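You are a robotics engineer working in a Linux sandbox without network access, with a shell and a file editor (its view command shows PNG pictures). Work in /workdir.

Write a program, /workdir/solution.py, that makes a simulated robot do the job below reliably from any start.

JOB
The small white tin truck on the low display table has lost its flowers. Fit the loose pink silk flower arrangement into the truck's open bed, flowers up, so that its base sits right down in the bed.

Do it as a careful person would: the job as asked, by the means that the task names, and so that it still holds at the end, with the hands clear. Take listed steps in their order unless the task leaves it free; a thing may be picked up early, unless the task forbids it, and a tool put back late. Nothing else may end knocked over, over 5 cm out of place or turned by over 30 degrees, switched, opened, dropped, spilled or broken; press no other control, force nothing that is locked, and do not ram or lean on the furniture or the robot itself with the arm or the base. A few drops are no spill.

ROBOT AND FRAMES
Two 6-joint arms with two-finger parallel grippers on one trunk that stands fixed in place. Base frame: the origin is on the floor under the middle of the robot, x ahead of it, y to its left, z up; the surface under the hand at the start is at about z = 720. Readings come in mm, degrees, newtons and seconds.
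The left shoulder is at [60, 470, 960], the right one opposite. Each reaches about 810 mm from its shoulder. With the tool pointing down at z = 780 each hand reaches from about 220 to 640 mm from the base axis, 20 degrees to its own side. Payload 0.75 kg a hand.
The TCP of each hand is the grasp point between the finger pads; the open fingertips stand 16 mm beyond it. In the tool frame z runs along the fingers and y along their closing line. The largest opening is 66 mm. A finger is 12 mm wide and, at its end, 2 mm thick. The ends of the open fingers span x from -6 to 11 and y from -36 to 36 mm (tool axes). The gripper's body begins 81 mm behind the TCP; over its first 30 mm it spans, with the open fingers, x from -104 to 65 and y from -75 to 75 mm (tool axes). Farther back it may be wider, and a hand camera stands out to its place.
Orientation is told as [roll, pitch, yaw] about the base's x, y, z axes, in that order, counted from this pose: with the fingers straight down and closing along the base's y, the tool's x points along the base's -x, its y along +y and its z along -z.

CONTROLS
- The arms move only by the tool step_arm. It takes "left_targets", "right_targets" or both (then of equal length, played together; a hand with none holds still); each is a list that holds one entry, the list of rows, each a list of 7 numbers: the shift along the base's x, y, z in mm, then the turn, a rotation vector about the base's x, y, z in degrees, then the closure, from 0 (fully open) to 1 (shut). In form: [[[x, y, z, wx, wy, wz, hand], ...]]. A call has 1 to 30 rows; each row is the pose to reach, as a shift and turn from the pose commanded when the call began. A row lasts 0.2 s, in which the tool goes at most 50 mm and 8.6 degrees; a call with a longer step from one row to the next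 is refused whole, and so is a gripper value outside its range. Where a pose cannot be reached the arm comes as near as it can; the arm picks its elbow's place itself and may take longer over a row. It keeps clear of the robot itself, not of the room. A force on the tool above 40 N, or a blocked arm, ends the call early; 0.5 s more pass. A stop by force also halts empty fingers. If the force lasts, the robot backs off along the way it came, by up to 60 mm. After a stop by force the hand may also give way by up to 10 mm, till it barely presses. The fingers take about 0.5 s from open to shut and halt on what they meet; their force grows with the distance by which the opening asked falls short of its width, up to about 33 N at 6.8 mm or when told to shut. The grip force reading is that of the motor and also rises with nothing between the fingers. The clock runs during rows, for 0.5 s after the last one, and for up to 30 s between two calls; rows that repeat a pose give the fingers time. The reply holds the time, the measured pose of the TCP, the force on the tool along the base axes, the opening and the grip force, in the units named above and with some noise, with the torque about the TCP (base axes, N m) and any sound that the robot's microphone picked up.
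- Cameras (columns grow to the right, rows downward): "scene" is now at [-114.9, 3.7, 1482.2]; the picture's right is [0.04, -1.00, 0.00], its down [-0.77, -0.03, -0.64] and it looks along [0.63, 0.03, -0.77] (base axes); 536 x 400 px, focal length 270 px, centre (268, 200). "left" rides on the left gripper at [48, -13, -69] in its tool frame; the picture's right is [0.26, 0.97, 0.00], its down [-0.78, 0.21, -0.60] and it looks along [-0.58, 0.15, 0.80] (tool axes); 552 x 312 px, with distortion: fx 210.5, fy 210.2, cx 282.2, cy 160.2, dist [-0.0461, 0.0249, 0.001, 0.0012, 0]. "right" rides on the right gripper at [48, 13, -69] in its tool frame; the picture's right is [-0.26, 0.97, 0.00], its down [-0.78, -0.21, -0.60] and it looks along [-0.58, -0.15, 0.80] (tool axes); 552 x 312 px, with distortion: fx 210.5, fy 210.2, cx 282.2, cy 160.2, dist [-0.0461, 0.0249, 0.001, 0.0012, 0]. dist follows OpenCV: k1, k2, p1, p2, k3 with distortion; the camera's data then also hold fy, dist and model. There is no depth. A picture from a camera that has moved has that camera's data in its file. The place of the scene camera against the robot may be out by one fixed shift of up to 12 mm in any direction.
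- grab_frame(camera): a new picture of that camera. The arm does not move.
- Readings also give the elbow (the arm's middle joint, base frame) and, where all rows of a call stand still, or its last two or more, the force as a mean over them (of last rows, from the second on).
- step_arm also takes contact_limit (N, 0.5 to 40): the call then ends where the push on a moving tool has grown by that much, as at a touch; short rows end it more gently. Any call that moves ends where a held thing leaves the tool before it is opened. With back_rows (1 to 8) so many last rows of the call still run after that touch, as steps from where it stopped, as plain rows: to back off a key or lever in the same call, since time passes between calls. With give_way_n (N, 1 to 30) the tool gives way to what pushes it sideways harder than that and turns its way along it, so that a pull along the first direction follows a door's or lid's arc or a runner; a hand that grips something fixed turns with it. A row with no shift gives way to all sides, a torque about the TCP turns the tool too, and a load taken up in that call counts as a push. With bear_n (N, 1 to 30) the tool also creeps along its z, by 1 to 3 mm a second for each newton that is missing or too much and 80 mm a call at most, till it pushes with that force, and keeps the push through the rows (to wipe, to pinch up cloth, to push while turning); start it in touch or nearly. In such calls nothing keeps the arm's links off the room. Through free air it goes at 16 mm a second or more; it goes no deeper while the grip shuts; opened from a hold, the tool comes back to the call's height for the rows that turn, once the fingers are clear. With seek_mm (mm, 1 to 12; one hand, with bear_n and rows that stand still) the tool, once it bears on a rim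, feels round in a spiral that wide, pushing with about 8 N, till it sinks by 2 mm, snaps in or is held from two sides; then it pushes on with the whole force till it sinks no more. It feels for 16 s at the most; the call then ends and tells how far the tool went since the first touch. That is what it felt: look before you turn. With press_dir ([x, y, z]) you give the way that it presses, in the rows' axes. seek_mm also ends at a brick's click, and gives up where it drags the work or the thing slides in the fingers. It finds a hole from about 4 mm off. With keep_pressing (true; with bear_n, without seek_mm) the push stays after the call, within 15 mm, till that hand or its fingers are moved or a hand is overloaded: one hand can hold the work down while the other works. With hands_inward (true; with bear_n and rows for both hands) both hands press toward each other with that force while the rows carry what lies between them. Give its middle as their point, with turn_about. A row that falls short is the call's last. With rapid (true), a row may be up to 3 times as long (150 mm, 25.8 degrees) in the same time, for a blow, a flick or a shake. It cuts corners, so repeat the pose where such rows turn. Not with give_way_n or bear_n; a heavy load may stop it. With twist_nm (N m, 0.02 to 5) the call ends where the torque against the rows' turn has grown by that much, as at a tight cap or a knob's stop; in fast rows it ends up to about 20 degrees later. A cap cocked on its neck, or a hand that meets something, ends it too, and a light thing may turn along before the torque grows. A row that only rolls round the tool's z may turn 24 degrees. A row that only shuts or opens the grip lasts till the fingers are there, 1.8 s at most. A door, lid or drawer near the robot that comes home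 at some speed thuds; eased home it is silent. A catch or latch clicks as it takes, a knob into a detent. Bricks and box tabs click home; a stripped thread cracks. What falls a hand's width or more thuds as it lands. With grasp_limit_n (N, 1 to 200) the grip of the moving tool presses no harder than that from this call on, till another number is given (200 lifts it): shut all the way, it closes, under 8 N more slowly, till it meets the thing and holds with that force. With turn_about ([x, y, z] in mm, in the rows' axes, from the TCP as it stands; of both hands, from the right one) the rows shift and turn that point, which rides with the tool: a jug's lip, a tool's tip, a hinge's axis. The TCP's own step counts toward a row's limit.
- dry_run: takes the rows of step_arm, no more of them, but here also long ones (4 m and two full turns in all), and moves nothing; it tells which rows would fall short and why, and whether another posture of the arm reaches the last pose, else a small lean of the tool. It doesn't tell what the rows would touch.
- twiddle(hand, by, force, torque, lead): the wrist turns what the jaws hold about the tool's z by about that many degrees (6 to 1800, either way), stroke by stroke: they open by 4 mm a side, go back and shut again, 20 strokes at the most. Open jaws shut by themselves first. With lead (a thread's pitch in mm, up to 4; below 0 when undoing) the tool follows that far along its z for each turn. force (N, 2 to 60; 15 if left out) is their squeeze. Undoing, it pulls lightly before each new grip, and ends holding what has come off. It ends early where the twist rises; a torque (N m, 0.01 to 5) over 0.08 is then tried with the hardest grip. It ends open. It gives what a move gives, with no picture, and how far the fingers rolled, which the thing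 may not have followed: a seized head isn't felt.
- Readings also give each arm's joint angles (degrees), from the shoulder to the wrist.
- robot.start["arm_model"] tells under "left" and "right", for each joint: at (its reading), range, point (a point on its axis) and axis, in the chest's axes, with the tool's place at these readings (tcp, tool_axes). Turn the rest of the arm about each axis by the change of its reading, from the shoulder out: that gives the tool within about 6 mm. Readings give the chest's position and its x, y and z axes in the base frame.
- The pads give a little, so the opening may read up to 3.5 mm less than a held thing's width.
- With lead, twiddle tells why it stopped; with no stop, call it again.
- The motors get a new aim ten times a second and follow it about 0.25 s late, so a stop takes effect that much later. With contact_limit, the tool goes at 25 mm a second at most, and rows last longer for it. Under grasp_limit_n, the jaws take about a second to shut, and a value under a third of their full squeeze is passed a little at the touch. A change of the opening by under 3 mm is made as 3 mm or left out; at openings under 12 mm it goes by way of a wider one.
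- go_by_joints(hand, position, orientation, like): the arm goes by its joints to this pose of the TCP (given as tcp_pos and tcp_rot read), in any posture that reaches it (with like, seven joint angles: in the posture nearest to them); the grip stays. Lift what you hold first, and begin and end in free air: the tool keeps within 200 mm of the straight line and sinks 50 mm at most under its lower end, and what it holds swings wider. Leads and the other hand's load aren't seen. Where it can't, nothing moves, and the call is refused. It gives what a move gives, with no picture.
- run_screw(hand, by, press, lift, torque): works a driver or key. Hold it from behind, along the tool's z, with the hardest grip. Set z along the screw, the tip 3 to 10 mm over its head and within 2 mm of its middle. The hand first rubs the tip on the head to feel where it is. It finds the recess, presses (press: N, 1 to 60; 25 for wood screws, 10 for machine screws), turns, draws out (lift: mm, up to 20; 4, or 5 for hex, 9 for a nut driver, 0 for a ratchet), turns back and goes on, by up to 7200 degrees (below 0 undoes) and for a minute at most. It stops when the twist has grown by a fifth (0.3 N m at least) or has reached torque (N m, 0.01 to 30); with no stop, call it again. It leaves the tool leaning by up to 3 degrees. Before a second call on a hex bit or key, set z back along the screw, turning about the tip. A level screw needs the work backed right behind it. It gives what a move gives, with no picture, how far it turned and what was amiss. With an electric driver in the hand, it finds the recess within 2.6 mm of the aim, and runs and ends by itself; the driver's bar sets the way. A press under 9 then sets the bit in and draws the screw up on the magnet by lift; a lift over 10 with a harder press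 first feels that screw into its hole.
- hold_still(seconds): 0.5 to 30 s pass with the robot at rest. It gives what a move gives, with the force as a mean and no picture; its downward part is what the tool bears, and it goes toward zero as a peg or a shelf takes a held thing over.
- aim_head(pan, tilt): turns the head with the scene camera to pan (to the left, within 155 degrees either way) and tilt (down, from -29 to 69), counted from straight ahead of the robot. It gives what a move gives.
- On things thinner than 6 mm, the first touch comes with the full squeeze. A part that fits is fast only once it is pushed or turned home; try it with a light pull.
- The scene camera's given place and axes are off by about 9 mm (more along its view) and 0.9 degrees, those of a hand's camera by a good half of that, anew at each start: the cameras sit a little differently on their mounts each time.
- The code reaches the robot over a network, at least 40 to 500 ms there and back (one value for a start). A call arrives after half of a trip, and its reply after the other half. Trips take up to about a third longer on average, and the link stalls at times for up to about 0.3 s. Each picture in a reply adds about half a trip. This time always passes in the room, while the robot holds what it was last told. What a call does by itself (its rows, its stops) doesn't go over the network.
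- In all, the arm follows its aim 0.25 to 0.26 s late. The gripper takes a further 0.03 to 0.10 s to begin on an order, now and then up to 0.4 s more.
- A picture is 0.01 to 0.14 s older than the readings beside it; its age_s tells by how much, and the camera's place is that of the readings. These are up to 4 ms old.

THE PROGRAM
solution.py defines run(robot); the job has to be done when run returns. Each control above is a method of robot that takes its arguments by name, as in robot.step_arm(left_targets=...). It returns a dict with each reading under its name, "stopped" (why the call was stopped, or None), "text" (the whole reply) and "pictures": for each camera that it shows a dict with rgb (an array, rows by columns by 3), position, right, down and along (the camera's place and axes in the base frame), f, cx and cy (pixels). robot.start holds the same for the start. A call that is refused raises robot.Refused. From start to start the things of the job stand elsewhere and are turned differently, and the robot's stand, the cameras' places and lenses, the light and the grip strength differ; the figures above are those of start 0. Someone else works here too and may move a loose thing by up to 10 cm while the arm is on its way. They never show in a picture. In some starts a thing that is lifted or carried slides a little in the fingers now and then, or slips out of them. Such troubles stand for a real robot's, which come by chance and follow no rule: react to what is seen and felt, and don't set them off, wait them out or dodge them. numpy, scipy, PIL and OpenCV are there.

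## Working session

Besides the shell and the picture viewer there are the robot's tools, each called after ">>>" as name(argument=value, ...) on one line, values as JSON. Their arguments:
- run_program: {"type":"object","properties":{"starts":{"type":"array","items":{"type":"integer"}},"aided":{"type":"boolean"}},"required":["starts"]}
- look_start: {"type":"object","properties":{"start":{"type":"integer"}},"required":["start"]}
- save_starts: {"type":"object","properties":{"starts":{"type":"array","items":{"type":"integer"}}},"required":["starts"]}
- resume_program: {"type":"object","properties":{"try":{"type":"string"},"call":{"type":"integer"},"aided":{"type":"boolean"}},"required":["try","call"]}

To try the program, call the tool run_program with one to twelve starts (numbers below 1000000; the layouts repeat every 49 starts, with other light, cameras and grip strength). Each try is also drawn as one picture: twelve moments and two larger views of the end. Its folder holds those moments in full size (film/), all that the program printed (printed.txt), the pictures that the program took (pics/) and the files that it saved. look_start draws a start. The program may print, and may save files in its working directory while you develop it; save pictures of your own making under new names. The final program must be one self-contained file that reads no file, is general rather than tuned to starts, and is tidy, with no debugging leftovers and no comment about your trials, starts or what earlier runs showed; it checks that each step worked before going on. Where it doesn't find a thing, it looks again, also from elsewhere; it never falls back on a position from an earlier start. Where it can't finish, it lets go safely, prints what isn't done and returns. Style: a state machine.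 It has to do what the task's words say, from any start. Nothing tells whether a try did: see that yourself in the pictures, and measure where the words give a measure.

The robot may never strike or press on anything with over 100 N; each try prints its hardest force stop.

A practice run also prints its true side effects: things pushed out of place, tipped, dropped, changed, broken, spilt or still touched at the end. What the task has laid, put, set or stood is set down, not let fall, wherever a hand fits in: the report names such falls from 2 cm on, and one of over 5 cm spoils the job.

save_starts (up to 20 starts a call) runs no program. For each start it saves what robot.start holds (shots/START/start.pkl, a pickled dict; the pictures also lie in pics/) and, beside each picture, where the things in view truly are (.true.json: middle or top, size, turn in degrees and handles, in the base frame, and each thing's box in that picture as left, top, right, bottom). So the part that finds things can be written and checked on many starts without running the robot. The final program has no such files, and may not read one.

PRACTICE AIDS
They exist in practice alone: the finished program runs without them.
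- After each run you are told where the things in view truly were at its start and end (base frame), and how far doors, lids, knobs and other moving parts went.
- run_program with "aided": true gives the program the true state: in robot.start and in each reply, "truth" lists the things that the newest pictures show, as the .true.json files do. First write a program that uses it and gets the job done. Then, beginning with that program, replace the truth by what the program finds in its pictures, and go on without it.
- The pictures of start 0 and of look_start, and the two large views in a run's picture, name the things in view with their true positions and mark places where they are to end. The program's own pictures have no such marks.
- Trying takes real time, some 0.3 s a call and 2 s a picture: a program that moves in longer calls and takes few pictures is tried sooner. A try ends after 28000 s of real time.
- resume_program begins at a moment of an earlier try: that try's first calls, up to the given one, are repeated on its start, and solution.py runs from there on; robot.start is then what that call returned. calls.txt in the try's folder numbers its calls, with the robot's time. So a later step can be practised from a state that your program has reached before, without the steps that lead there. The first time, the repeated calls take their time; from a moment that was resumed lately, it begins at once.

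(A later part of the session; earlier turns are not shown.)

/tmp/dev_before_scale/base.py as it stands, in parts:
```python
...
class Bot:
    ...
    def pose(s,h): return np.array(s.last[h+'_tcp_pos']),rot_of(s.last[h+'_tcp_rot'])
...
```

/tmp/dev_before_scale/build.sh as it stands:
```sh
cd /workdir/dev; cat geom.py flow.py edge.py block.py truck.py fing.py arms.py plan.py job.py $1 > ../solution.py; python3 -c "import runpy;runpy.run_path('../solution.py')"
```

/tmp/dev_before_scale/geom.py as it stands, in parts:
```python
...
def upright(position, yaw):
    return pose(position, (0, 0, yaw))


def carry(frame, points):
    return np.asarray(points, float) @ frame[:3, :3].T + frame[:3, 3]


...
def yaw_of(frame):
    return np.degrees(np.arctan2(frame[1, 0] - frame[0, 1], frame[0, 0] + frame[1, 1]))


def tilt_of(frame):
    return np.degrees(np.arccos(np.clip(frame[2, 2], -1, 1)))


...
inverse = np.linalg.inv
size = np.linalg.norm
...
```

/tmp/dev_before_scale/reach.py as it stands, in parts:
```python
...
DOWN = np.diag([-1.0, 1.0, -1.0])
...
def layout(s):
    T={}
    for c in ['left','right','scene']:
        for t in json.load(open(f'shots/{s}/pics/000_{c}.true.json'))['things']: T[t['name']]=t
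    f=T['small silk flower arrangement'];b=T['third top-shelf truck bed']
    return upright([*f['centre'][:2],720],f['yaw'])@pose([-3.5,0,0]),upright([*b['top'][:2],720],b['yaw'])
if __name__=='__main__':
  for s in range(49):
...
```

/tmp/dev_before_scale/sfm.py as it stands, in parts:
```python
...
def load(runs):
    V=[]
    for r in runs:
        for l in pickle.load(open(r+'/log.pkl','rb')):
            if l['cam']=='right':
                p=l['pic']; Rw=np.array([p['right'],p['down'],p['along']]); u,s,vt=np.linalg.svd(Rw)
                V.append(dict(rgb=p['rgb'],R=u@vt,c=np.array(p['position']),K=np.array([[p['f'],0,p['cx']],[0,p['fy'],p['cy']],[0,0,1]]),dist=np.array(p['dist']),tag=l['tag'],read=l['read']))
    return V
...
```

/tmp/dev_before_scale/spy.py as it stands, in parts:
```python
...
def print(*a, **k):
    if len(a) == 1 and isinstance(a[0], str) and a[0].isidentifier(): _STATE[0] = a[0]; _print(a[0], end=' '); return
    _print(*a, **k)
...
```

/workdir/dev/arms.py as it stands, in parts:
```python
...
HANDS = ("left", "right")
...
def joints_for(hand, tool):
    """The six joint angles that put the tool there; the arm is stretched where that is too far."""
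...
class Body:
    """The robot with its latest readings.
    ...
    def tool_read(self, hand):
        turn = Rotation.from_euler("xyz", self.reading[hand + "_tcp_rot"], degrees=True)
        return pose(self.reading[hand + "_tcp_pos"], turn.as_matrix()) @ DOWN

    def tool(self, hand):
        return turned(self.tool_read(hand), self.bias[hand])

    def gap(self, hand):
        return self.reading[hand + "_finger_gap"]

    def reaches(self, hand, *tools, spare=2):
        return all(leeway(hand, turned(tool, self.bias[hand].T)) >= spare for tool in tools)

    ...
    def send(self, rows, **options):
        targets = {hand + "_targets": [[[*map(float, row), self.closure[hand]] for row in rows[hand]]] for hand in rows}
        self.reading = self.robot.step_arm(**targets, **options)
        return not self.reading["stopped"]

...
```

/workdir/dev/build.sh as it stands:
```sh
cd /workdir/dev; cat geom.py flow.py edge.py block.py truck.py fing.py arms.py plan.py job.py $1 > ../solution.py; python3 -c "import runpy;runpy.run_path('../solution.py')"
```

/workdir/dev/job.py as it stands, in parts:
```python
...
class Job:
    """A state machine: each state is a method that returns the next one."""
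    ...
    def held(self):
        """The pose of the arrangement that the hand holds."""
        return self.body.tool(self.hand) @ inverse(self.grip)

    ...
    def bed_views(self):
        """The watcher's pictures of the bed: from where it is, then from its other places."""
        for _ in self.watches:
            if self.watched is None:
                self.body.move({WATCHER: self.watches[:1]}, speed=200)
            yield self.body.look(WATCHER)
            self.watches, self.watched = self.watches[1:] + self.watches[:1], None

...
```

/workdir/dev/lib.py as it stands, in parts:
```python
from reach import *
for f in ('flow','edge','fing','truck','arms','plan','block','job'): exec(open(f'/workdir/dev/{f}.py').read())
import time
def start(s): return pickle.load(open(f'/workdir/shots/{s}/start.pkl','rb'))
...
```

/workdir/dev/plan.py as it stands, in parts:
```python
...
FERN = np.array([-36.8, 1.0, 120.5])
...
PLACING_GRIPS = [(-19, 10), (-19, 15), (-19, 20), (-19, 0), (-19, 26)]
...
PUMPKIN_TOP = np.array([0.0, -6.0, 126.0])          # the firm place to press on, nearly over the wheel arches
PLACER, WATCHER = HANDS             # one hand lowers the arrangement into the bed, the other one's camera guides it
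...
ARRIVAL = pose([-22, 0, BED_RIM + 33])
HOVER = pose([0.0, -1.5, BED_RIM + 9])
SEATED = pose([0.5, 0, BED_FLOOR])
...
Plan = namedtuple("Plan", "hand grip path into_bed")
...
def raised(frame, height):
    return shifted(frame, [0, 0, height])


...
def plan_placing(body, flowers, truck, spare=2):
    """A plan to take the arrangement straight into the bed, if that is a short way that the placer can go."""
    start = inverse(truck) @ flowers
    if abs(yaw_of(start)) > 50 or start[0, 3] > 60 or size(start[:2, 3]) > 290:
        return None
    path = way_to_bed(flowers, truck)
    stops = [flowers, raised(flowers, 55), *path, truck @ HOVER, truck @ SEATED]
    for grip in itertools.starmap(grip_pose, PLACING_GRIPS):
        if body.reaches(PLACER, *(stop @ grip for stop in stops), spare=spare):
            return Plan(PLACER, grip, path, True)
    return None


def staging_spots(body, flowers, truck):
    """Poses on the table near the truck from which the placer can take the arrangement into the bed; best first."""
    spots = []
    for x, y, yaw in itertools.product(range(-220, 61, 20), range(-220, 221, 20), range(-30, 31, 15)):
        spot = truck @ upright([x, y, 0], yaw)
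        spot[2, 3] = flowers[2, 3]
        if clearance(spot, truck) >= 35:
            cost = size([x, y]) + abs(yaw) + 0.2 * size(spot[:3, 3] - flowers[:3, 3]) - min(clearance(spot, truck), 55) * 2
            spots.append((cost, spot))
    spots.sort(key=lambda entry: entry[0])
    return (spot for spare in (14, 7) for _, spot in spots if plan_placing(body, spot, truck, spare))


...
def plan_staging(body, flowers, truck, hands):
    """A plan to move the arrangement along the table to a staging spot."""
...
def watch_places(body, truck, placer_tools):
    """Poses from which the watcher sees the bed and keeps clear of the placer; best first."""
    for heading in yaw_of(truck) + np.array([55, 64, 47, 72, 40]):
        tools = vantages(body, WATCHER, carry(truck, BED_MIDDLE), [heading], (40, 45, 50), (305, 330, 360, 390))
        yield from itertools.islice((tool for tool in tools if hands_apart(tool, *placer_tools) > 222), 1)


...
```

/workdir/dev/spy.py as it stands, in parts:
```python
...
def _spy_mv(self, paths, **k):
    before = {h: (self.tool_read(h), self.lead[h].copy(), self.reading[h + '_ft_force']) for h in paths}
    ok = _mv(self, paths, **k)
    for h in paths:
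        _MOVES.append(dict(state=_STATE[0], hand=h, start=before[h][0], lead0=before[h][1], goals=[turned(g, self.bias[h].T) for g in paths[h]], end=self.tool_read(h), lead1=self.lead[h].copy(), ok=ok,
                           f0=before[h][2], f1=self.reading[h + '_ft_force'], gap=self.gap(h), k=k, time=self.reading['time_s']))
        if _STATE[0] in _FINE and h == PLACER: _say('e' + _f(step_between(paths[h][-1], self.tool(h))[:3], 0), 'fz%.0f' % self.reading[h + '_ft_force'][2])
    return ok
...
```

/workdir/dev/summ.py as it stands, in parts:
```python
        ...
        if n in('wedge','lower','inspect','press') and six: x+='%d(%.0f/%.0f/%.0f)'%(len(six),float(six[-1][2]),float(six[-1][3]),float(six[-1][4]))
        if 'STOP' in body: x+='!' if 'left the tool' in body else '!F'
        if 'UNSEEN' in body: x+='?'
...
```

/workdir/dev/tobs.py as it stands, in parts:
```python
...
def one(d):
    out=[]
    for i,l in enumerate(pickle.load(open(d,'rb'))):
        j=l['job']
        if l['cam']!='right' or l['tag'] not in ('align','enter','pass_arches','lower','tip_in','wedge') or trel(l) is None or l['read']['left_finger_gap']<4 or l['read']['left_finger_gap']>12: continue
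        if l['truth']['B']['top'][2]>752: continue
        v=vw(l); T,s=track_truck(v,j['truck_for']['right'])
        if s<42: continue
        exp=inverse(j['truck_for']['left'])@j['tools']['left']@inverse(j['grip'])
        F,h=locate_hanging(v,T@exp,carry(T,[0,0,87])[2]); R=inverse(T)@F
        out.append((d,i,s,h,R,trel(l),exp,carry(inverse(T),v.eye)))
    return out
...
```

>>> run_program(starts=[16,27,4,2,11,65,3,12], aided=true)

```text
start 16: the program crashed; ended at 74 s after 43 calls; force stops 0; side effects: posy is still touched; picture: runs/036_start16/film.png
truly, at the start (base frame, mm): small silk flower arrangement middle [315.0, -116.0, 793.0], turned 20.0 degrees; third top-shelf truck bed top [467.0, 100.0, 751.0], turned 0.0 degrees; third top-shelf truck rear wheels middle [458.0, 100.0, 747.0], turned to 0.0 degrees (shut 0.0, open 360.0); small tin truck middle [555.0, 100.0, 804.0], turned 0.0 degrees; third top-shelf truck front wheels middle [645.0, 100.0, 747.0], turned to 0.0 degrees (shut 0.0, open 360.0)
truly, at the end (base frame, mm): small silk flower arrangement middle [470.0, 101.0, 884.0], turned 0.0 degrees; third top-shelf truck rear wheels middle [458.0, 100.0, 747.0], turned to 0.0 degrees (shut 0.0, open 360.0); small tin truck middle [555.0, 100.0, 804.0], turned 0.0 degrees; third top-shelf truck front wheels middle [645.0, 100.0, 747.0], turned to 0.0 degrees (shut 0.0, open 360.0)
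truly, parts that move: third top-shelf truck rear wheels turns from 0 (shut) to 360 (open) degrees: 0 at the start, 0 to 0 on the way, 0 at the end; third top-shelf truck front wheels turns from 0 (shut) to 360 (open) degrees: 0 at the start, 0 to 0 on the way, 0 at the end
look3 choose3
Traceback (most recent call last):
  File "solution.py", line 1371, in run
    try: _run(_Robot(robot))
         ~~~~^^^^^^^^^^^^^^^
  File "solution.py", line 1268, in run
    Job(robot).run()
    ~~~~~~~~~~~~~~^^
  File "solution.py", line 916, in run
    state = state()
  File "solution.py", line 1321, in w
    nxt = fn(self)
  File "solution.py", line 1181, in enter
    self.nudge(*[(-2, height - 2, -1)] * (height > BED_RIM), (-2, ARCH_TOP + 6.5, -1.5))
                ~~~~~~~~~~~~~~~~~~~~~~~^~~~~~~~~~~~~~~~~~~~
TypeError: can't multiply sequence by non-int of type 'numpy.bool'

start 27: the program crashed; ended at 107 s after 48 calls; force stops 0; side effects: posy is still touched; posy does not stay where it was left; picture: runs/036_start27/film.png
truly, at the start (base frame, mm): small silk flower arrangement middle [329.0, -121.0, 793.0], turned 15.0 degrees; third top-shelf truck bed top [467.0, 100.0, 751.0], turned 0.0 degrees; third top-shelf truck rear wheels middle [458.0, 100.0, 747.0], turned to 0.0 degrees (shut 0.0, open 360.0); small tin truck middle [555.0, 100.0, 804.0], turned 0.0 degrees
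truly, at the end (base frame, mm): small silk flower arrangement middle [470.0, 101.0, 887.0], turned 0.0 degrees; third top-shelf truck rear wheels middle [458.0, 100.0, 747.0], turned to 0.0 degrees (shut 0.0, open 360.0); small tin truck middle [555.0, 100.0, 804.0], turned 0.0 degrees; third top-shelf truck front wheels middle [645.0, 100.0, 747.0], turned to 0.0 degrees (shut 0.0, open 360.0)
truly, parts that move: third top-shelf truck rear wheels turns from 0 (shut) to 360 (open) degrees: 0 at the start, 0 to 0 on the way, 0 at the end; third top-shelf truck front wheels turns from 0 (shut) to 360 (open) degrees: 0 at the start, 0 to 0 on the way, 0 at the end
look3 choose4 approach4 grasp3
Traceback (most recent call last):
  File "solution.py", line 1371, in run
    try: _run(_Robot(robot))
         ~~~~^^^^^^^^^^^^^^^
  File "solution.py", line 1268, in run
    Job(robot).run()
    ~~~~~~~~~~~~~~^^
  File "solution.py", line 916, in run
    state = state()
  File "solution.py", line 1321, in w
    nxt = fn(self)
  File "solution.py", line 1181, in enter
    self.nudge(*[(-2, height - 2, -1)] * (height > BED_RIM), (-2, ARCH_TOP + 6.5, -1.5))
                ~~~~~~~~~~~~~~~~~~~~~~~^~~~~~~~~~~~~~~~~~~~
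TypeError: can't multiply sequence by non-int of type 'numpy.bool'

start 4: the program crashed; ended at 77 s after 42 calls; force stops 1, the hardest at 40 N; side effects: posy is still touched; picture: runs/036_start4/film.png
truly, at the start (base frame, mm): small silk flower arrangement middle [412.0, -213.0, 793.0], turned -19.0 degrees; third top-shelf truck bed top [467.0, 50.0, 751.0], turned 0.0 degrees; third top-shelf truck rear wheels middle [458.0, 50.0, 747.0], turned to 0.0 degrees (shut 0.0, open 360.0); small tin truck middle [555.0, 50.0, 804.0], turned 0.0 degrees; boxwood sprig middle [747.0, -227.0, 740.0], turned 0.0 degrees
truly, at the end (base frame, mm): small silk flower arrangement middle [474.0, 49.0, 885.0], turned -1.0 degrees; third top-shelf truck bed top [472.0, 50.0, 751.0], turned 0.0 degrees; third top-shelf truck rear wheels middle [463.0, 50.0, 747.0], turned to 10.3 degrees (shut 0.0, open 360.0); small tin truck middle [560.0, 50.0, 804.0], turned 0.0 degrees; third top-shelf truck front wheels middle [650.0, 50.0, 747.0], turned to 10.3 degrees (shut 0.0, open 360.0)
truly, parts that move: third top-shelf truck rear wheels turns from 0 (shut) to 360 (open) degrees: 0 at the start, 0 to 10.6 on the way, 10.3 at the end; third top-shelf truck front wheels turns from 0 (shut) to 360 (open) degrees: 0 at the start, 0 to 10.6 on the way, 10.3 at the end
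look3 choose3
Traceback (most recent call last):
  File "solution.py", line 1371, in run
    try: _run(_Robot(robot))
         ~~~~^^^^^^^^^^^^^^^
  File "solution.py", line 1268, in run
    Job(robot).run()
    ~~~~~~~~~~~~~~^^
  File "solution.py", line 916, in run
    state = state()
  File "solution.py", line 1321, in w
    nxt = fn(self)
  File "solution.py", line 1181, in enter
    self.nudge(*[(-2, height - 2, -1)] * (height > BED_RIM), (-2, ARCH_TOP + 6.5, -1.5))
                ~~~~~~~~~~~~~~~~~~~~~~~^~~~~~~~~~~~~~~~~~~~
TypeError: can't multiply sequence by non-int of type 'numpy.bool'

start 2: the program crashed; ended at 133 s after 75 calls; force stops 0; side effects: posy is still touched; picture: runs/036_start2/film.png
truly, at the start (base frame, mm): small silk flower arrangement middle [349.0, -147.0, 793.0], turned 4.0 degrees; third top-shelf truck bed top [517.0, 100.0, 751.0], turned 0.0 degrees; small tin truck middle [605.0, 100.0, 804.0], turned 0.0 degrees
truly, at the end (base frame, mm): small silk flower arrangement middle [517.0, 100.0, 887.0], turned 0.0 degrees; third top-shelf truck bed top [517.0, 100.0, 751.0], turned 0.0 degrees; third top-shelf truck rear wheels middle [508.0, 100.0, 747.0], turned to 0.0 degrees (shut 0.0, open 360.0); small tin truck middle [605.0, 100.0, 804.0], turned 0.0 degrees; third top-shelf truck front wheels middle [695.0, 100.0, 747.0], turned to 0.0 degrees (shut 0.0, open 360.0)
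truly, parts that move: third top-shelf truck rear wheels turns from 0 (shut) to 360 (open) degrees: 0 at the start, 0 to 0 on the way, 0 at the end; third top-shelf truck front wheels turns from 0 (shut) to 360 (open) degrees: 0 at the start, 0 to 0 on the way, 0 at the end
look5 choose5 approach5 grasp5 stage2 lift2 carry_over2 recover1
Traceback (most recent call last):
  File "solution.py", line 1371, in run
    try: _run(_Robot(robot))
         ~~~~^^^^^^^^^^^^^^^
  File "solution.py", line 1268, in run
    Job(robot).run()
    ~~~~~~~~~~~~~~^^
  File "solution.py", line 916, in run
    state = state()
  File "solution.py", line 1321, in w
    nxt = fn(self)
  File "solution.py", line 1181, in enter
    self.nudge(*[(-2, height - 2, -1)] * (height > BED_RIM), (-2, ARCH_TOP + 6.5, -1.5))
                ~~~~~~~~~~~~~~~~~~~~~~~^~~~~~~~~~~~~~~~~~~~
TypeError: can't multiply sequence by non-int of type 'numpy.bool'

start 11: the program crashed; ended at 76 s after 38 calls; force stops 0; side effects: posy is still touched; posy does not stay where it was left; picture: runs/036_start11/film.png
truly, at the start (base frame, mm): small silk flower arrangement middle [288.0, -67.0, 793.0], turned -72.0 degrees; third top-shelf truck bed top [467.0, 100.0, 751.0], turned 0.0 degrees; third top-shelf truck rear wheels middle [458.0, 100.0, 747.0], turned to 0.0 degrees (shut 0.0, open 360.0); small tin truck middle [555.0, 100.0, 804.0], turned 0.0 degrees
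truly, at the end (base frame, mm): small silk flower arrangement middle [471.0, 100.0, 887.0], turned 0.0 degrees; third top-shelf truck bed top [467.0, 100.0, 751.0], turned 0.0 degrees; third top-shelf truck rear wheels middle [458.0, 100.0, 747.0], turned to 0.0 degrees (shut 0.0, open 360.0); small tin truck middle [555.0, 100.0, 804.0], turned 0.0 degrees; third top-shelf truck front wheels middle [645.0, 100.0, 747.0], turned to 0.0 degrees (shut 0.0, open 360.0)
truly, parts that move: third top-shelf truck rear wheels turns from 0 (shut) to 360 (open) degrees: 0 at the start, 0 to 0 on the way, 0 at the end; third top-shelf truck front wheels turns from 0 (shut) to 360 (open) degrees: 0 at the start, 0 to 0 on the way, 0 at the end
look3 choose3
Traceback (most recent call last):
  File "solution.py", line 1371, in run
    try: _run(_Robot(robot))
         ~~~~^^^^^^^^^^^^^^^
  File "solution.py", line 1268, in run
    Job(robot).run()
    ~~~~~~~~~~~~~~^^
  File "solution.py", line 916, in run
    state = state()
  File "solution.py", line 1321, in w
    nxt = fn(self)
  File "solution.py", line 1181, in enter
    self.nudge(*[(-2, height - 2, -1)] * (height > BED_RIM), (-2, ARCH_TOP + 6.5, -1.5))
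                ~~~~~~~~~~~~~~~~~~~~~~~^~~~~~~~~~~~~~~~~~~~
TypeError: can't multiply sequence by non-int of type 'numpy.bool'

start 65: the program crashed; ended at 74 s after 38 calls; force stops 0; side effects: posy is still touched; picture: runs/036_start65/film.png
truly, at the start (base frame, mm): small silk flower arrangement middle [315.0, -116.0, 793.0], turned 20.0 degrees; third top-shelf truck bed top [467.0, 100.0, 751.0], turned 0.0 degrees; third top-shelf truck rear wheels middle [458.0, 100.0, 747.0], turned to 0.0 degrees (shut 0.0, open 360.0); small tin truck middle [555.0, 100.0, 804.0], turned 0.0 degrees; boxwood sprig middle [747.0, -177.0, 740.0], turned 0.0 degrees
truly, at the end (base frame, mm): small silk flower arrangement middle [471.0, 101.0, 886.0], turned 0.0 degrees; third top-shelf truck rear wheels middle [458.0, 100.0, 747.0], turned to 0.0 degrees (shut 0.0, open 360.0); small tin truck middle [555.0, 100.0, 804.0], turned 0.0 degrees; third top-shelf truck front wheels middle [645.0, 100.0, 747.0], turned to 0.0 degrees (shut 0.0, open 360.0)
truly, parts that move: third top-shelf truck rear wheels turns from 0 (shut) to 360 (open) degrees: 0 at the start, 0 to 0 on the way, 0 at the end; third top-shelf truck front wheels turns from 0 (shut) to 360 (open) degrees: 0 at the start, 0 to 0 on the way, 0 at the end
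look3 choose3
Traceback (most recent call last):
  File "solution.py", line 1371, in run
    try: _run(_Robot(robot))
         ~~~~^^^^^^^^^^^^^^^
  File "solution.py", line 1268, in run
    Job(robot).run()
    ~~~~~~~~~~~~~~^^
  File "solution.py", line 916, in run
    state = state()
  File "solution.py", line 1321, in w
    nxt = fn(self)
  File "solution.py", line 1181, in enter
    self.nudge(*[(-2, height - 2, -1)] * (height > BED_RIM), (-2, ARCH_TOP + 6.5, -1.5))
                ~~~~~~~~~~~~~~~~~~~~~~~^~~~~~~~~~~~~~~~~~~~
TypeError: can't multiply sequence by non-int of type 'numpy.bool'

start 3: the program crashed; ended at 78 s after 41 calls; force stops 0; side effects: posy is still touched; picture: runs/036_start3/film.png
truly, at the start (base frame, mm): small silk flower arrangement middle [292.0, -206.0, 793.0], turned -166.0 degrees; third top-shelf truck bed top [467.0, 50.0, 751.0], turned 0.0 degrees; third top-shelf truck rear wheels middle [458.0, 50.0, 747.0], turned to 0.0 degrees (shut 0.0, open 360.0); small tin truck middle [555.0, 50.0, 804.0], turned 0.0 degrees; boxwood sprig middle [747.0, -227.0, 740.0], turned 0.0 degrees
truly, at the end (base frame, mm): small silk flower arrangement middle [471.0, 49.0, 886.0], turned 0.0 degrees; third top-shelf truck bed top [467.0, 50.0, 751.0], turned 0.0 degrees; third top-shelf truck rear wheels middle [458.0, 50.0, 747.0], turned to 0.0 degrees (shut 0.0, open 360.0); small tin truck middle [555.0, 50.0, 804.0], turned 0.0 degrees; third top-shelf truck front wheels middle [645.0, 50.0, 747.0], turned to 0.0 degrees (shut 0.0, open 360.0)
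truly, parts that move: third top-shelf truck rear wheels turns from 0 (shut) to 360 (open) degrees: 0 at the start, 0 to 0 on the way, 0 at the end; third top-shelf truck front wheels turns from 0 (shut) to 360 (open) degrees: 0 at the start, 0 to 0 on the way, 0 at the end
look3 choose3
Traceback (most recent call last):
  File "solution.py", line 1371, in run
    try: _run(_Robot(robot))
         ~~~~^^^^^^^^^^^^^^^
  File "solution.py", line 1268, in run
    Job(robot).run()
    ~~~~~~~~~~~~~~^^
  File "solution.py", line 916, in run
    state = state()
  File "solution.py", line 1321, in w
    nxt = fn(self)
  File "solution.py", line 1181, in enter
    self.nudge(*[(-2, height - 2, -1)] * (height > BED_RIM), (-2, ARCH_TOP + 6.5, -1.5))
                ~~~~~~~~~~~~~~~~~~~~~~~^~~~~~~~~~~~~~~~~~~~
TypeError: can't multiply sequence by non-int of type 'numpy.bool'

start 12: the program crashed; ended at 76 s after 36 calls; force stops 0; side effects: posy is still touched; posy does not stay where it was left; picture: runs/036_start12/film.png
truly, at the start (base frame, mm): small silk flower arrangement middle [357.0, -138.0, 793.0], turned 108.0 degrees; third top-shelf truck bed top [467.0, 100.0, 751.0], turned 0.0 degrees; small tin truck middle [555.0, 100.0, 804.0], turned 0.0 degrees; boxwood sprig middle [747.0, -177.0, 740.0], turned 0.0 degrees
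truly, at the end (base frame, mm): small silk flower arrangement middle [470.0, 101.0, 888.0], turned 0.0 degrees; third top-shelf truck rear wheels middle [458.0, 100.0, 747.0], turned to 0.0 degrees (shut 0.0, open 360.0); small tin truck middle [555.0, 100.0, 804.0], turned 0.0 degrees; third top-shelf truck front wheels middle [645.0, 100.0, 747.0], turned to 0.0 degrees (shut 0.0, open 360.0)
truly, parts that move: third top-shelf truck rear wheels turns from 0 (shut) to 360 (open) degrees: 0 at the start, 0 to 0 on the way, 0 at the end; third top-shelf truck front wheels turns from 0 (shut) to 360 (open) degrees: 0 at the start, 0 to 0 on the way, 0 at the end
look3 choose3
Traceback (most recent call last):
  File "solution.py", line 1371, in run
    try: _run(_Robot(robot))
         ~~~~^^^^^^^^^^^^^^^
  File "solution.py", line 1268, in run
    Job(robot).run()
    ~~~~~~~~~~~~~~^^
  File "solution.py", line 916, in run
    state = state()
  File "solution.py", line 1321, in w
    nxt = fn(self)
  File "solution.py", line 1181, in enter
    self.nudge(*[(-2, height - 2, -1)] * (height > BED_RIM), (-2, ARCH_TOP + 6.5, -1.5))
                ~~~~~~~~~~~~~~~~~~~~~~~^~~~~~~~~~~~~~~~~~~~
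TypeError: can't multiply sequence by non-int of type 'numpy.bool'
```

```bash
python3 /workdir/dev/summ.py 036
```

```text
2 S T l a g8.6 st l l a g23.4 a g8.3 ^ REC! l a g8.6 st l a g8.6 ^ A2 E B (0, 0, 0)
3 S T l a g8.3 st l l a g8.3 ^ A3 E B (0, 0, 0)
4 S T l a g8.6 st l l a!F g8.3 ^ A4 E B (5, 0, 0)
11 S T l a g8.6 st l l a g8.6 ^ A2 E B (0, 0, 0)
12 S T l a g8.6 st l l a g8.2 ^ A2 E B (0, 0, 0)
16 S T l a g8.5 st l l a g8.3 ^ A5 E B (0, 0, 0)
27 S T l a a g8.5 st l l a g24.8 a g8.3 ^ A2 E B (0, 0, 0)
65 S T l a g8.3 st l l a g8.3 ^ A3 E B (0, 0, 0)
```

```bash
cd /workdir/dev; sed -i 's/^        self.nudge(\*\[(-2, height - 2, -1)\].*$/        over_opening = [(-2, height - 2, -1)] if height > BED_RIM else []\n        self.nudge(*over_opening, (-2, ARCH_TOP + 6.5, -1.5))/' job.py
cat > mock.py <<'EOF'
"""Smoke test of the state machine on a toy world (no pictures)."""
import sys,runpy,random,traceback,pickle; sys.path.insert(0,'/workdir/dev')
import numpy as np
from reach import layout
src=''.join(open(f'/workdir/dev/{f}.py').read() for f in 'geom flow edge block truck fing arms plan job'.split())
G={}; exec(compile(src,'sol','exec'),G); globals().update({k:v for k,v in G.items() if k[0]!='_'})
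START=pickle.load(open('/workdir/shots/0/start.pkl','rb'))
class World:
    class Refused(Exception): pass
    def __init__(s,seed,trouble):
        s.rng=np.random.default_rng(seed); s.F,s.T=layout(seed%49); s.start=START; s.p=trouble; s.held=None; s.wedge=False
        s.tool={h:pose(START[h+'_tcp_pos'],Rotation.from_euler('xyz',START[h+'_tcp_rot'],degrees=True).as_matrix())@DOWN for h in HANDS}; s.gap=dict(left=66,right=66); s.n=0
    def chance(s,p): return s.rng.random()<p*s.p
    def drop(s):
        s.held=None; R=inverse(s.T)@s.F
        if size(R[:2,3])<30: s.F=s.T@(pose([0,0,R[2,3]]) if s.wedge else pose([0,-2,68],(-9,-4,0)))
        else: s.F=upright([*s.F[:2,3],720],yaw_of(s.F))
    def reply(s,stopped=None):
        r=dict(stopped=stopped,pictures=START['pictures'],time_s=s.n)
        for h in HANDS:
            r[h+'_tcp_pos']=s.tool[h][:3,3].copy(); r[h+'_tcp_rot']=Rotation.from_matrix((s.tool[h]@DOWN)[:3,:3]).as_euler('xyz',degrees=True); r[h+'_finger_gap']=s.gap[h]; r[h+'_ft_force']=[0,0,0]
        return r
    def step_arm(s,**k):
        s.n+=1; stop=None
        for h in HANDS:
            if h+'_targets' not in k: continue
            rows=np.array(k[h+'_targets'][0]); assert 1<=len(rows)<=30
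            d=np.diff(np.r_[np.zeros((1,7)),rows],axis=0); assert size(d[:,:3],axis=1).max()<=50 and size(d[:,3:6],axis=1).max()<=8.9,d
            r=rows[-1]; T=s.tool[h]; s.tool[h]=pose(T[:3,3]+r[:3],pose(turn=r[3:6])[:3,:3]@T[:3,:3])
            tip=carry(s.tool[h],[0,0,12])
            if r[6]<1:
                if s.held and s.held[0]==h: s.drop()
                s.gap[h]=66*(1-r[6])
            elif s.gap[h]>20:
                s.gap[h]=0
                if size(tip-carry(s.F,FERN))<25 and not s.chance(.2): s.gap[h]=7 if s.chance(.2) else 8.3; s.held=h,inverse(s.tool[h])@s.F
            if s.held and s.held[0]==h:
                s.F=s.tool[h]@s.held[1]
                if s.chance(.04): s.drop(); s.gap[h]=0; stop='left the tool'
            elif r[6]==1 and s.wedge and size(tip-carry(s.F,PUMPKIN_TOP))<25 and tip[2]<carry(s.F,PUMPKIN_TOP)[2]: s.F=s.T@pose([0,0,max(31,s.F[2,3]-735)])
        return s.reply(stop or ('force' if s.chance(.02) else None))
    def grab_frame(s,camera): return s.reply()
    def aim_head(s,**k): return s.reply()
    def hold_still(s,**k): return s.reply()
    def seen(s,*a):
        R=inverse(s.T)@s.F
        if s.held and size(R[:2,3])<30 and R[2,3]<72:
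            if not s.wedge and R[2,3]<70 and not s.chance(.6): s.wedge=True
            if not s.wedge: R=pose([-1,0,72],(-2,0,0))
            elif R[2,3]<55 and s.chance(.5): R[2,3]=55
        if R[2,3]>76: s.wedge=False
        return s.T@R@pose(s.rng.normal(size=3)*.5),(3 if s.chance(.1) else 11)
import mock_stubs
def trial(seed,trouble):
    W=World(seed,trouble); mock_stubs.install(G,W); jobs=[]
    init=Job.__init__
    def keep(self,r): init(self,r); jobs.append(self)
    Job.__init__=keep
    try: G['run'](W)
    except Exception: print('CRASH',seed); traceback.print_exc()
    Job.__init__=init
    return jobs[0].visits
if __name__=='__main__':
    tot=Counter()
    for seed in range(int(sys.argv[1]),int(sys.argv[2])): tot+=trial(seed,float(sys.argv[3]))
    print(dict(tot))
EOF
cat > mock_stubs.py <<'EOF'
import numpy as np
def install(G,W):
    G['calibrate_mount']=lambda p,m:(m,1.0)
    for n in('search_truck','locate_truck','track_truck'): G[n]=lambda *a:(W.T.copy(),20 if W.chance(.1) else 100)
    G['search_flowers']=lambda *a:None if W.chance(.1) else G['carry'](W.F,G['FLOWER_MIDDLE'])
    G['locate_hanging']=G['locate_flowers']=G['locate_anyhow']=W.seen
EOF
sed -i "s#open(f'shots/#open(f'/workdir/shots/#" reach.py; time python3 mock.py 0 14 1 2>&1 | tail -30; sh build.sh spy.py; grep -B2 -A2 STOP ../runs/036_start4/trace.txt | cut -c1-200
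```

```text
Not done: the step 'approach' keeps failing
Not done: the step 'approach' keeps failing
Not done: the step 'approach' keeps failing
Not done: the step 'approach' keeps failing
Not done: the step 'approach' keeps failing
Not done: the step 'approach' keeps failing
Not done: the step 'approach' keeps failing
Not done: the step 'approach' keeps failing
Not done: the step 'approach' keeps failing
Not done: the step 'approach' keeps failing
Not done: the step 'approach' keeps failing
Not done: the step 'approach' keeps failing
Not done: the step 'approach' keeps failing
Not done: the step 'approach' keeps failing
{'survey': 14, 'sight_truck': 14, 'look': 16, 'choose': 16, 'approach': 210, 'grasp': 194}
look@44 #6l F12.4 true [-131 -178 0] y-9 t0 B[467 50 751 0] 
choose@48 left True -19 26 
approach@52 [STOP: stopped in row 4 (left hand): the force on the tool passed its limit at 40 N (the readings] #7l H12.3 true [-131 -178 0] y-9 t0 B[467 50 751 0] 
grasp@54 gap 8.3 
lift@61 gap 8.3 
real	0m13.666s
user	0m13.540s
sys	0m0.274s
```

```bash
cd /workdir/dev; sed -i 's/^START=/JOINT_PLAY*=0.01\nSTART=/' mock.py; time python3 mock.py 0 14 1 2>&1 | tail -30; cd ..; python3 - <<'EOF'
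import sys; sys.path.insert(0,'dev')
from lib import *
M=pickle.load(open('runs/036_start4/moves.pkl','rb'))
for m in M:
    if 40<m['time']<56: print(m['state'],m['hand'],m['ok'],m['start'][:3,3],m['end'][:3,3],m['goals'][-1][:3,3],joints_for(m['hand'],m['start']),joints_for(m['hand'],m['end']),m['f0'],m['f1'])
EOF
grep -n "" runs/036_start4/calls.txt | sed -n 24,30p | cut -c1-420
```

```text
{'survey': 14, 'sight_truck': 14, 'look': 43, 'choose': 43, 'approach': 49, 'grasp': 48, 'stage': 14, 'lift': 20, 'carry_over': 14, 'align': 14, 'enter': 24, 'tip_in': 20, 'wedge': 19, 'lower': 17, 'inspect': 33, 'press': 13, 'finish': 14, 'recover': 7}
look right True [ 305.9 -120.2  915. ] [ 320.3 -134.5  957.2] [ 318.8 -134.8  955.6] [ 61.1  19.1  93.4 -14.4  70.   95.9] [52.7 17.2 86.8 -1.1 79.4 -3.4] [-1.7, -2.6, -9.1] [-2.0, -1.4, -8.7]
choose right True [ 320.3 -134.5  957.2] [ 304.1 -348.6 1073.4] [ 300. -350. 1060.] [52.7 17.2 86.8 -1.1 79.4 -3.4] [ 29.  -18.6 106.9  -3.6  88.4  -2.5] [-2.0, -1.4, -8.7] [10.0, 5.3, 4.1]
look left True [ 296.4  349.  1063.3] [ 292.9 -102.1  930.2] [ 297.  -101.2  945.1] [ 26.3 -19.6 109.6   1.1  87.1   1.7] [68.3 51.2 34.6 -1.3 80.5  3.4] [3.4, -2.4, -1.3] [-13.1, 34.3, -6.6]
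choose right True [ 303.6 -349.3 1072.8] [ 486.5 -324.9  968.6] [ 489.3 -323.1  981.9] [ 29.  -18.7 107.1  -3.6  88.4  -2.5] [ 18.1  -0.9 119.1   4.7  20.7 -10.7] [9.5, 5.0, 4.2] [3.0, 1.1, 6.7]
approach left False [ 292.6 -102.8  930.6] [ 285.2 -105.1  921.3] [ 273.1 -111.6  909. ] [68.3 51.3 34.3 -1.3 80.6  3.3] [70.1 50.6 37.4 -4.6 78.1 12.3] [-9.4, 25.1, -4.9] [-10.4, 26.1, -7.1]
24:24 48.5 s step_arm
25:25 48.7 s grab_frame
26:26 52.4 s step_arm
27:27 53.7 s step_arm
28:28 53.8 s grab_frame
29:29 56.9 s step_arm
30:30 58.8 s step_arm
real	0m12.117s
user	0m11.968s
sys	0m0.353s
```

```bash
cd /workdir; cat > dev/tforce.py <<'EOF'
import sys,glob,os; sys.path.insert(0,'dev')
from lib import *
R=[]
for d in sorted(glob.glob('runs/0*')):
    if not os.path.exists(d+'/moves.pkl'): continue
    for m in pickle.load(open(f'{d}/moves.pkl','rb')):
        if m['state'] in('look','approach','grasp','sight_truck','choose','stage','lift','carry_over','lift_over_bed'): R.append([joints_for(m['hand'],m['end'])[2],size(m['f1']),m['ok'] or m['gap']<4,joints_for(m['hand'],m['end'])[4]])
R=np.array(R)
for a,b in((0,28),(28,32),(32,36),(36,40),(40,45),(45,50),(50,60),(60,80),(80,170)):
    k=(R[:,0]>=a)&(R[:,0]<b)
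    if k.any(): print(a,b,k.sum(),np.percentile(R[k,1],[50,90,100]),'stops',(R[k,2]==0).sum())
EOF
python3 dev/tforce.py; cat > dev/tplan.py <<'EOF'
import sys; sys.path.insert(0,'/workdir/dev')
from lib import *
class R: start=start(0)
b=Body(R); seen=set()
el=lambda h,*T:min(joints_for(h,t)[2] for t in T)
for s in range(49):
    F,T=layout(s); t0=time.time(); S=F
    p=plan_placing(b,F,T,8) or plan_staging(b,F,T,('right','left')); msg=''
    if p and not p.into_bed:
        S=p.path[-1]; r=inverse(T)@S; msg='st %s %d,%d e%d -> %s %d'%(p.hand[0],yaw_of(p.grip@DOWN),tilt_of(p.grip@DOWN),el(p.hand,F@p.grip,S@p.grip),r[:2,3].round(),yaw_of(r)); p=plan_placing(b,S,T,2)
    w=p and list(watch_places(b,T,[T@x@p.grip for x in (ARRIVAL,SEATED)]))
    print(s,T[:2,3].round(),msg,p and 'lean %d e%d,%d'%(round(tilt_of(p.grip@DOWN)),el('left',S@p.grip,raised(S,55)@p.grip),el('left',*[x@p.grip for x in p.path+[T@HOVER,T@SEATED]])),w and len(w),'%.0fs'%(time.time()-t0))
EOF
python3 dev/tplan.py
```

```text
28 32 2 [24.5 31.8 33.6] stops 0
32 36 5 [31.7 35.3 37.3] stops 0
36 40 10 [29.1 32.7 32.8] stops 1
40 45 42 [28.  31.2 35.1] stops 0
45 50 103 [25.5 30.4 33.2] stops 0
50 60 181 [21.7 28.3 33.1] stops 0
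60 80 146 [19.  25.5 27.3] stops 0
80 170 568 [13.5 18.7 24.1] stops 0
0 [467.  50.] st r 161,0 e94 -> [-140. -160.] -15 lean 20 e47,36 5 0s
1 [417.  50.] st r -19,9 e101 -> [-100. -180.] -15 lean 26 e48,38 5 0s
2 [517. 100.] st r -19,9 e73 -> [-100. -180.] -15 lean 20 e42,29 5 0s
3 [467.  50.] st r 161,0 e96 -> [-140. -160.] -15 lean 20 e47,36 5 0s
4 [467.  50.] st r -19,9 e95 -> [-140. -160.] -15 lean 20 e47,36 5 0s
5 [467. 100.] st r 161,0 e55 -> [ -80. -180.] 0 lean 26 e48,38 5 0s
6 [517.  50.] st r -19,9 e44 -> [-140. -160.] -15 lean 26 e48,38 5 0s
7 [517.   0.] st r -19,9 e83 -> [-200.  -40.] 0 lean 20 e69,27 5 0s
8 [417.  50.] st r -19,9 e77 -> [-100. -180.] -15 lean 26 e48,38 5 0s
9 [517.  50.] st r -19,9 e88 -> [-140. -160.] -15 lean 26 e48,38 5 0s
10 [467.   0.] st r 161,0 e100 -> [-140. -140.] -29 lean 26 e51,43 5 0s
11 [467. 100.] st r -19,9 e69 -> [-100. -180.] 0 lean 20 e43,31 5 0s
12 [467. 100.] st r -19,9 e87 -> [-100. -180.] 0 lean 20 e43,31 5 0s
13 [467.  50.] st r 161,0 e96 -> [-140. -160.] -15 lean 20 e47,36 5 0s
14 [467.   0.] st r 161,0 e90 -> [-140. -140.] -29 lean 26 e51,43 5 1s
15 [417.  50.] st r 161,0 e85 -> [-100. -180.] -15 lean 26 e48,38 5 0s
16 [467. 100.] st r -19,9 e87 -> [-100. -180.] 0 lean 20 e43,31 5 0s
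17 [517.   0.] st r -19,9 e58 -> [-200.  -40.] 0 lean 20 e69,27 5 0s
18 [417.  50.] st r -19,9 e82 -> [-100. -180.] -15 lean 26 e48,38 5 0s
19 [517. 100.] st r 161,0 e66 -> [-140. -180.] 0 lean 20 e40,27 5 0s
20 [467. 100.] st r -19,9 e87 -> [-100. -180.] 0 lean 20 e43,31 5 0s
21 [467.  50.] st r -19,9 e76 -> [-140. -160.] -14 lean 20 e47,36 5 0s
22 [467.  50.] st r -19,9 e91 -> [-140. -160.] -15 lean 20 e47,36 5 0s
23 [467. 100.] st r -19,9 e87 -> [-100. -180.] 0 lean 20 e43,31 5 0s
24 [517.  50.] st r -19,9 e78 -> [-140. -160.] -15 lean 26 e48,38 5 0s
25 [417.  50.] st r -19,9 e101 -> [-100. -180.] -15 lean 26 e48,38 5 0s
26 [467.   0.] st r 161,0 e90 -> [-140. -140.] -30 lean 26 e51,43 5 0s
27 [467. 100.] st r -19,9 e87 -> [-100. -180.] 0 lean 20 e43,31 5 0s
28 [417.  50.] st r 161,0 e102 -> [-100. -180.] -15 lean 26 e48,38 5 0s
29 [467. 100.] st r -19,9 e87 -> [-100. -180.] 0 lean 20 e43,31 5 0s
30 [467.  50.] st r -19,9 e70 -> [-140. -160.] -15 lean 20 e47,36 5 0s
31 [467.  50.] st r 161,0 e96 -> [-140. -160.] -15 lean 20 e47,36 5 0s
32 [517. 100.] st r -19,9 e73 -> [-100. -180.] -15 lean 20 e42,29 5 0s
33 [467.  50.] st r -19,9 e95 -> [-140. -160.] -15 lean 20 e47,36 5 0s
34 [467.   0.] st r -19,9 e98 -> [-140. -140.] -29 lean 26 e51,43 5 0s
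35 [417.   0.]  None None 1s
36 [467.  50.] st r -19,9 e95 -> [-140. -160.] -15 lean 20 e47,36 5 0s
37 [467.  50.] st r -19,9 e90 -> [-140. -160.] -15 lean 20 e47,36 5 0s
38 [467.  50.] st r -19,9 e95 -> [-140. -160.] -15 lean 20 e47,36 5 0s
39 [467.  50.] st r -19,9 e66 -> [-140. -160.] -15 lean 20 e47,36 5 0s
40 [517.  50.] st r 161,0 e88 -> [-140. -160.] -15 lean 26 e48,38 5 0s
41 [467.  50.] st r -19,9 e95 -> [-140. -160.] -15 lean 20 e47,36 5 0s
42 [467.  50.] st r 161,0 e53 -> [-140. -160.] -15 lean 20 e47,36 5 0s
43 [517.  50.] st r -19,9 e77 -> [-140. -160.] -15 lean 26 e48,38 5 0s
44 [467.   0.] st r 161,0 e100 -> [-140. -140.] -29 lean 26 e51,43 5 0s
45 [467.  50.] st r 161,0 e94 -> [-140. -160.] -15 lean 20 e47,36 5 0s
46 [517. 100.] st r -19,9 e73 -> [-100. -180.] -15 lean 20 e42,29 5 0s
47 [260. 401.]  lean 10 e93,87 4 0s
48 [517.  50.] st r -19,9 e88 -> [-140. -160.] -15 lean 26 e48,38 5 0s
```

```bash
cd /workdir/dev; python3 - <<'EOF'
p=open('plan.py').read()
p=p.replace("range(-30, 31, 15)","range(-45, 46, 15)")
a=p.index("    for grip in itertools.starmap(grip_pose, PLACING_GRIPS):"); b=p.index("    return None",a)
p=p[:a]+'''    for margin, grip in itertools.product((max(spare, 9), spare), itertools.starmap(grip_pose, PLACING_GRIPS)):
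        if body.reaches(PLACER, *(stop @ grip for stop in stops), spare=margin):
            return Plan(PLACER, grip, path, True)
'''+p[b:]
open('plan.py','w').write(p)
EOF
cd ..; python3 dev/tplan.py | sort -k2,3 -s | awk '{k=$2$3} k!=p{print} {p=k}'; sh dev/build.sh spy.py
```

```text
47 [260. 401.]  lean 10 e93,87 4 0s
35 [417.   0.]  None None 1s
1 [417.  50.] st r -19,9 e101 -> [-100. -180.] -15 lean 26 e48,38 5 0s
10 [467.   0.] st r 161,0 e100 -> [-140. -140.] -29 lean 26 e51,43 5 1s
0 [467.  50.] st r 161,0 e94 -> [-140. -160.] -15 lean 20 e47,36 5 0s
5 [467. 100.] st r 161,0 e55 -> [ -80. -180.] 0 lean 26 e48,38 5 0s
7 [517.   0.] st r -19,9 e83 -> [-200.  -40.] 0 lean 26 e74,44 5 1s
6 [517.  50.] st r -19,9 e44 -> [-140. -160.] -15 lean 26 e48,38 5 0s
2 [517. 100.] st r -19,9 e73 -> [-100. -180.] -15 lean 26 e53,45 5 0s
```

>>> run_program(starts=[16,27,4,2,11,35,3,12], aided=true)

```text
start 16: the program ran to its end; ended at 125 s after 74 calls; force stops 0; side effects: none; picture: runs/037_start16/film.png
truly, at the start (base frame, mm): small silk flower arrangement middle [315.0, -116.0, 793.0], turned 20.0 degrees; third top-shelf truck bed top [467.0, 100.0, 751.0], turned 0.0 degrees; third top-shelf truck rear wheels middle [458.0, 100.0, 747.0], turned to 0.0 degrees (shut 0.0, open 360.0); small tin truck middle [555.0, 100.0, 804.0], turned 0.0 degrees; third top-shelf truck front wheels middle [645.0, 100.0, 747.0], turned to 0.0 degrees (shut 0.0, open 360.0)
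truly, at the end (base frame, mm): small silk flower arrangement middle [475.0, 109.0, 825.0], turned -2.0 degrees; navy ceramic pumpkin middle [578.0, 518.0, 814.0], turned -93.0 degrees; third top-shelf truck rear wheels middle [465.0, 109.0, 747.0], turned to 13.0 degrees (shut 0.0, open 360.0)
truly, parts that move: third top-shelf truck rear wheels turns from 0 (shut) to 360 (open) degrees: 0 at the start, -15.8 to 13 on the way, 13 at the end; third top-shelf truck front wheels turns from 0 (shut) to 360 (open) degrees: 0 at the start, -15.8 to 18.5 on the way, 18.5 at the end
look3 choose4 approach3 align3 enter3 finish1

start 27: the program ran to its end; ended at 172 s after 79 calls; force stops 0; side effects: none; picture: runs/037_start27/film.png
truly, at the start (base frame, mm): small silk flower arrangement middle [329.0, -121.0, 793.0], turned 15.0 degrees; third top-shelf truck bed top [467.0, 100.0, 751.0], turned 0.0 degrees; third top-shelf truck rear wheels middle [458.0, 100.0, 747.0], turned to 0.0 degrees (shut 0.0, open 360.0); small tin truck middle [555.0, 100.0, 804.0], turned 0.0 degrees
truly, at the end (base frame, mm): small silk flower arrangement middle [481.0, 111.0, 825.0], turned -3.0 degrees; third top-shelf truck bed top [479.0, 111.0, 751.0], turned -4.0 degrees; navy ceramic pumpkin middle [578.0, 518.0, 814.0], turned -93.0 degrees; third top-shelf truck rear wheels middle [470.0, 112.0, 747.0], turned to 25.2 degrees (shut 0.0, open 360.0)
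truly, parts that move: third top-shelf truck rear wheels turns from 0 (shut) to 360 (open) degrees: 0 at the start, -3.1 to 28.4 on the way, 25.2 at the end; third top-shelf truck front wheels turns from 0 (shut) to 360 (open) degrees: 0 at the start, -0.9 to 33.1 on the way, 29.9 at the end
look3 choose3 approach3 grasp3 finish1

start 4: the program ran to its end; ended at 202 s after 121 calls; force stops 0; side effects: none; picture: runs/037_start4/film.png
truly, at the start (base frame, mm): small silk flower arrangement middle [412.0, -213.0, 793.0], turned -19.0 degrees; third top-shelf truck bed top [467.0, 50.0, 751.0], turned 0.0 degrees; third top-shelf truck rear wheels middle [458.0, 50.0, 747.0], turned to 0.0 degrees (shut 0.0, open 360.0); small tin truck middle [555.0, 50.0, 804.0], turned 0.0 degrees; boxwood sprig middle [747.0, -227.0, 740.0], turned 0.0 degrees
truly, at the end (base frame, mm): small silk flower arrangement middle [264.0, -67.0, 784.0], turned -39.0 degrees; third top-shelf truck bed top [468.0, 50.0, 751.0], turned 0.0 degrees; navy ceramic pumpkin middle [578.0, 468.0, 814.0], turned -93.0 degrees
truly, parts that move: third top-shelf truck rear wheels turns from 0 (shut) to 360 (open) degrees: 0 at the start, 0 to 1.8 on the way, 1.8 at the end; third top-shelf truck front wheels turns from 0 (shut) to 360 (open) degrees: 0 at the start, 0 to 1.9 on the way, 1.9 at the end
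Not done: the step 'look' keeps failing
survey11 look15 choose4 approach3 recover1

start 2: the program ran to its end; ended at 136 s after 74 calls; force stops 0; side effects: none; picture: runs/037_start2/film.png
truly, at the start (base frame, mm): small silk flower arrangement middle [349.0, -147.0, 793.0], turned 4.0 degrees; third top-shelf truck bed top [517.0, 100.0, 751.0], turned 0.0 degrees; small tin truck middle [605.0, 100.0, 804.0], turned 0.0 degrees
truly, at the end (base frame, mm): small silk flower arrangement middle [527.0, 107.0, 825.0], turned -2.0 degrees
truly, parts that move: third top-shelf truck rear wheels turns from 0 (shut) to 360 (open) degrees: 0 at the start, -3.7 to 17.2 on the way, 16.1 at the end; third top-shelf truck front wheels turns from 0 (shut) to 360 (open) degrees: 0 at the start, -2.5 to 22.2 on the way, 21.3 at the end
look3 choose3 finish1

start 11: the program ran to its end; ended at 131 s after 74 calls; force stops 0; side effects: none; picture: runs/037_start11/film.png
truly, at the start (base frame, mm): small silk flower arrangement middle [288.0, -67.0, 793.0], turned -72.0 degrees; third top-shelf truck bed top [467.0, 100.0, 751.0], turned 0.0 degrees; third top-shelf truck rear wheels middle [458.0, 100.0, 747.0], turned to 0.0 degrees (shut 0.0, open 360.0); small tin truck middle [555.0, 100.0, 804.0], turned 0.0 degrees
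truly, at the end (base frame, mm): small silk flower arrangement middle [472.0, 104.0, 825.0], turned -1.0 degrees; navy ceramic pumpkin middle [578.0, 518.0, 814.0], turned -93.0 degrees; third top-shelf truck rear wheels middle [461.0, 104.0, 747.0], turned to 6.8 degrees (shut 0.0, open 360.0)
truly, parts that move: third top-shelf truck rear wheels turns from 0 (shut) to 360 (open) degrees: 0 at the start, 0 to 30.5 on the way, 6.8 at the end; third top-shelf truck front wheels turns from 0 (shut) to 360 (open) degrees: 0 at the start, 0 to 31.4 on the way, 7.7 at the end
look3 choose3 approach3 grasp3 finish1

start 35: the program ran to its end; ended at 17 s after 9 calls; force stops 0; side effects: none; picture: runs/037_start35/film.png
truly, at the start (base frame, mm): small silk flower arrangement middle [358.0, -241.0, 793.0], turned 45.0 degrees; third top-shelf truck bed top [417.0, 0.0, 751.0], turned 0.0 degrees; small tin truck middle [505.0, 0.0, 804.0], turned 0.0 degrees; boxwood sprig middle [697.0, -277.0, 740.0], turned 0.0 degrees; third top-shelf truck front wheels middle [595.0, 0.0, 747.0], turned to 0.0 degrees (shut 0.0, open 360.0)
truly, at the end (base frame, mm): small silk flower arrangement middle [358.0, -241.0, 793.0], turned 45.0 degrees; third top-shelf truck bed top [417.0, 0.0, 751.0], turned 0.0 degrees; third top-shelf truck rear wheels middle [408.0, 0.0, 747.0], turned to 0.0 degrees (shut 0.0, open 360.0); small tin truck middle [505.0, 0.0, 804.0], turned 0.0 degrees; navy ceramic pumpkin middle [528.0, 418.0, 814.0], turned -93.0 degrees; third top-shelf truck front wheels middle [595.0, 0.0, 747.0], turned to 0.0 degrees (shut 0.0, open 360.0); boxwood sprig middle [697.0, -277.0, 740.0], turned 0.0 degrees; candle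 lid middle [734.0, 280.0, 1059.0], turned -92.0 degrees; candle lid middle [742.0, 380.0, 1059.0], turned -88.0 degrees; jar candle middle [734.0, 280.0, 1004.0], turned -92.0 degrees
truly, parts that move: third top-shelf truck front wheels turns from 0 (shut) to 360 (open) degrees: 0 at the start, 0 to 0 on the way, 0 at the end; third top-shelf truck rear wheels turns from 0 (shut) to 360 (open) degrees: 0 at the start, 0 to 0 on the way, 0 at the end
Not done: no hand can reach the arrangement's fern

start 3: the program ran to its end; ended at 138 s after 76 calls; force stops 0; side effects: none; picture: runs/037_start3/film.png
truly, at the start (base frame, mm): small silk flower arrangement middle [292.0, -206.0, 793.0], turned -166.0 degrees; third top-shelf truck bed top [467.0, 50.0, 751.0], turned 0.0 degrees; third top-shelf truck rear wheels middle [458.0, 50.0, 747.0], turned to 0.0 degrees (shut 0.0, open 360.0); small tin truck middle [555.0, 50.0, 804.0], turned 0.0 degrees; boxwood sprig middle [747.0, -227.0, 740.0], turned 0.0 degrees
truly, at the end (base frame, mm): small silk flower arrangement middle [477.0, 62.0, 825.0], turned -4.0 degrees; navy ceramic pumpkin middle [578.0, 468.0, 814.0], turned -93.0 degrees
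truly, parts that move: third top-shelf truck rear wheels turns from 0 (shut) to 360 (open) degrees: 0 at the start, -8.6 to 19.3 on the way, 15.8 at the end; third top-shelf truck front wheels turns from 0 (shut) to 360 (open) degrees: 0 at the start, -8.6 to 26.6 on the way, 23.3 at the end
look3 choose3 align3 enter3 finish1

start 12: the program ran to its end; ended at 167 s after 86 calls; force stops 0; side effects: none; picture: runs/037_start12/film.png
truly, at the start (base frame, mm): small silk flower arrangement middle [357.0, -138.0, 793.0], turned 108.0 degrees; third top-shelf truck bed top [467.0, 100.0, 751.0], turned 0.0 degrees; small tin truck middle [555.0, 100.0, 804.0], turned 0.0 degrees; boxwood sprig middle [747.0, -177.0, 740.0], turned 0.0 degrees
truly, at the end (base frame, mm): small silk flower arrangement middle [476.0, 106.0, 825.0], turned -2.0 degrees; navy ceramic pumpkin middle [578.0, 518.0, 814.0], turned -93.0 degrees; third top-shelf truck rear wheels middle [464.0, 106.0, 747.0], turned to 13.3 degrees (shut 0.0, open 360.0)
truly, parts that move: third top-shelf truck rear wheels turns from 0 (shut) to 360 (open) degrees: 0 at the start, -0.6 to 14.4 on the way, 13.3 at the end; third top-shelf truck front wheels turns from 0 (shut) to 360 (open) degrees: 0 at the start, 0 to 17.5 on the way, 16.5 at the end
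look4 choose4 approach4 grasp4 stage2 finish1
```

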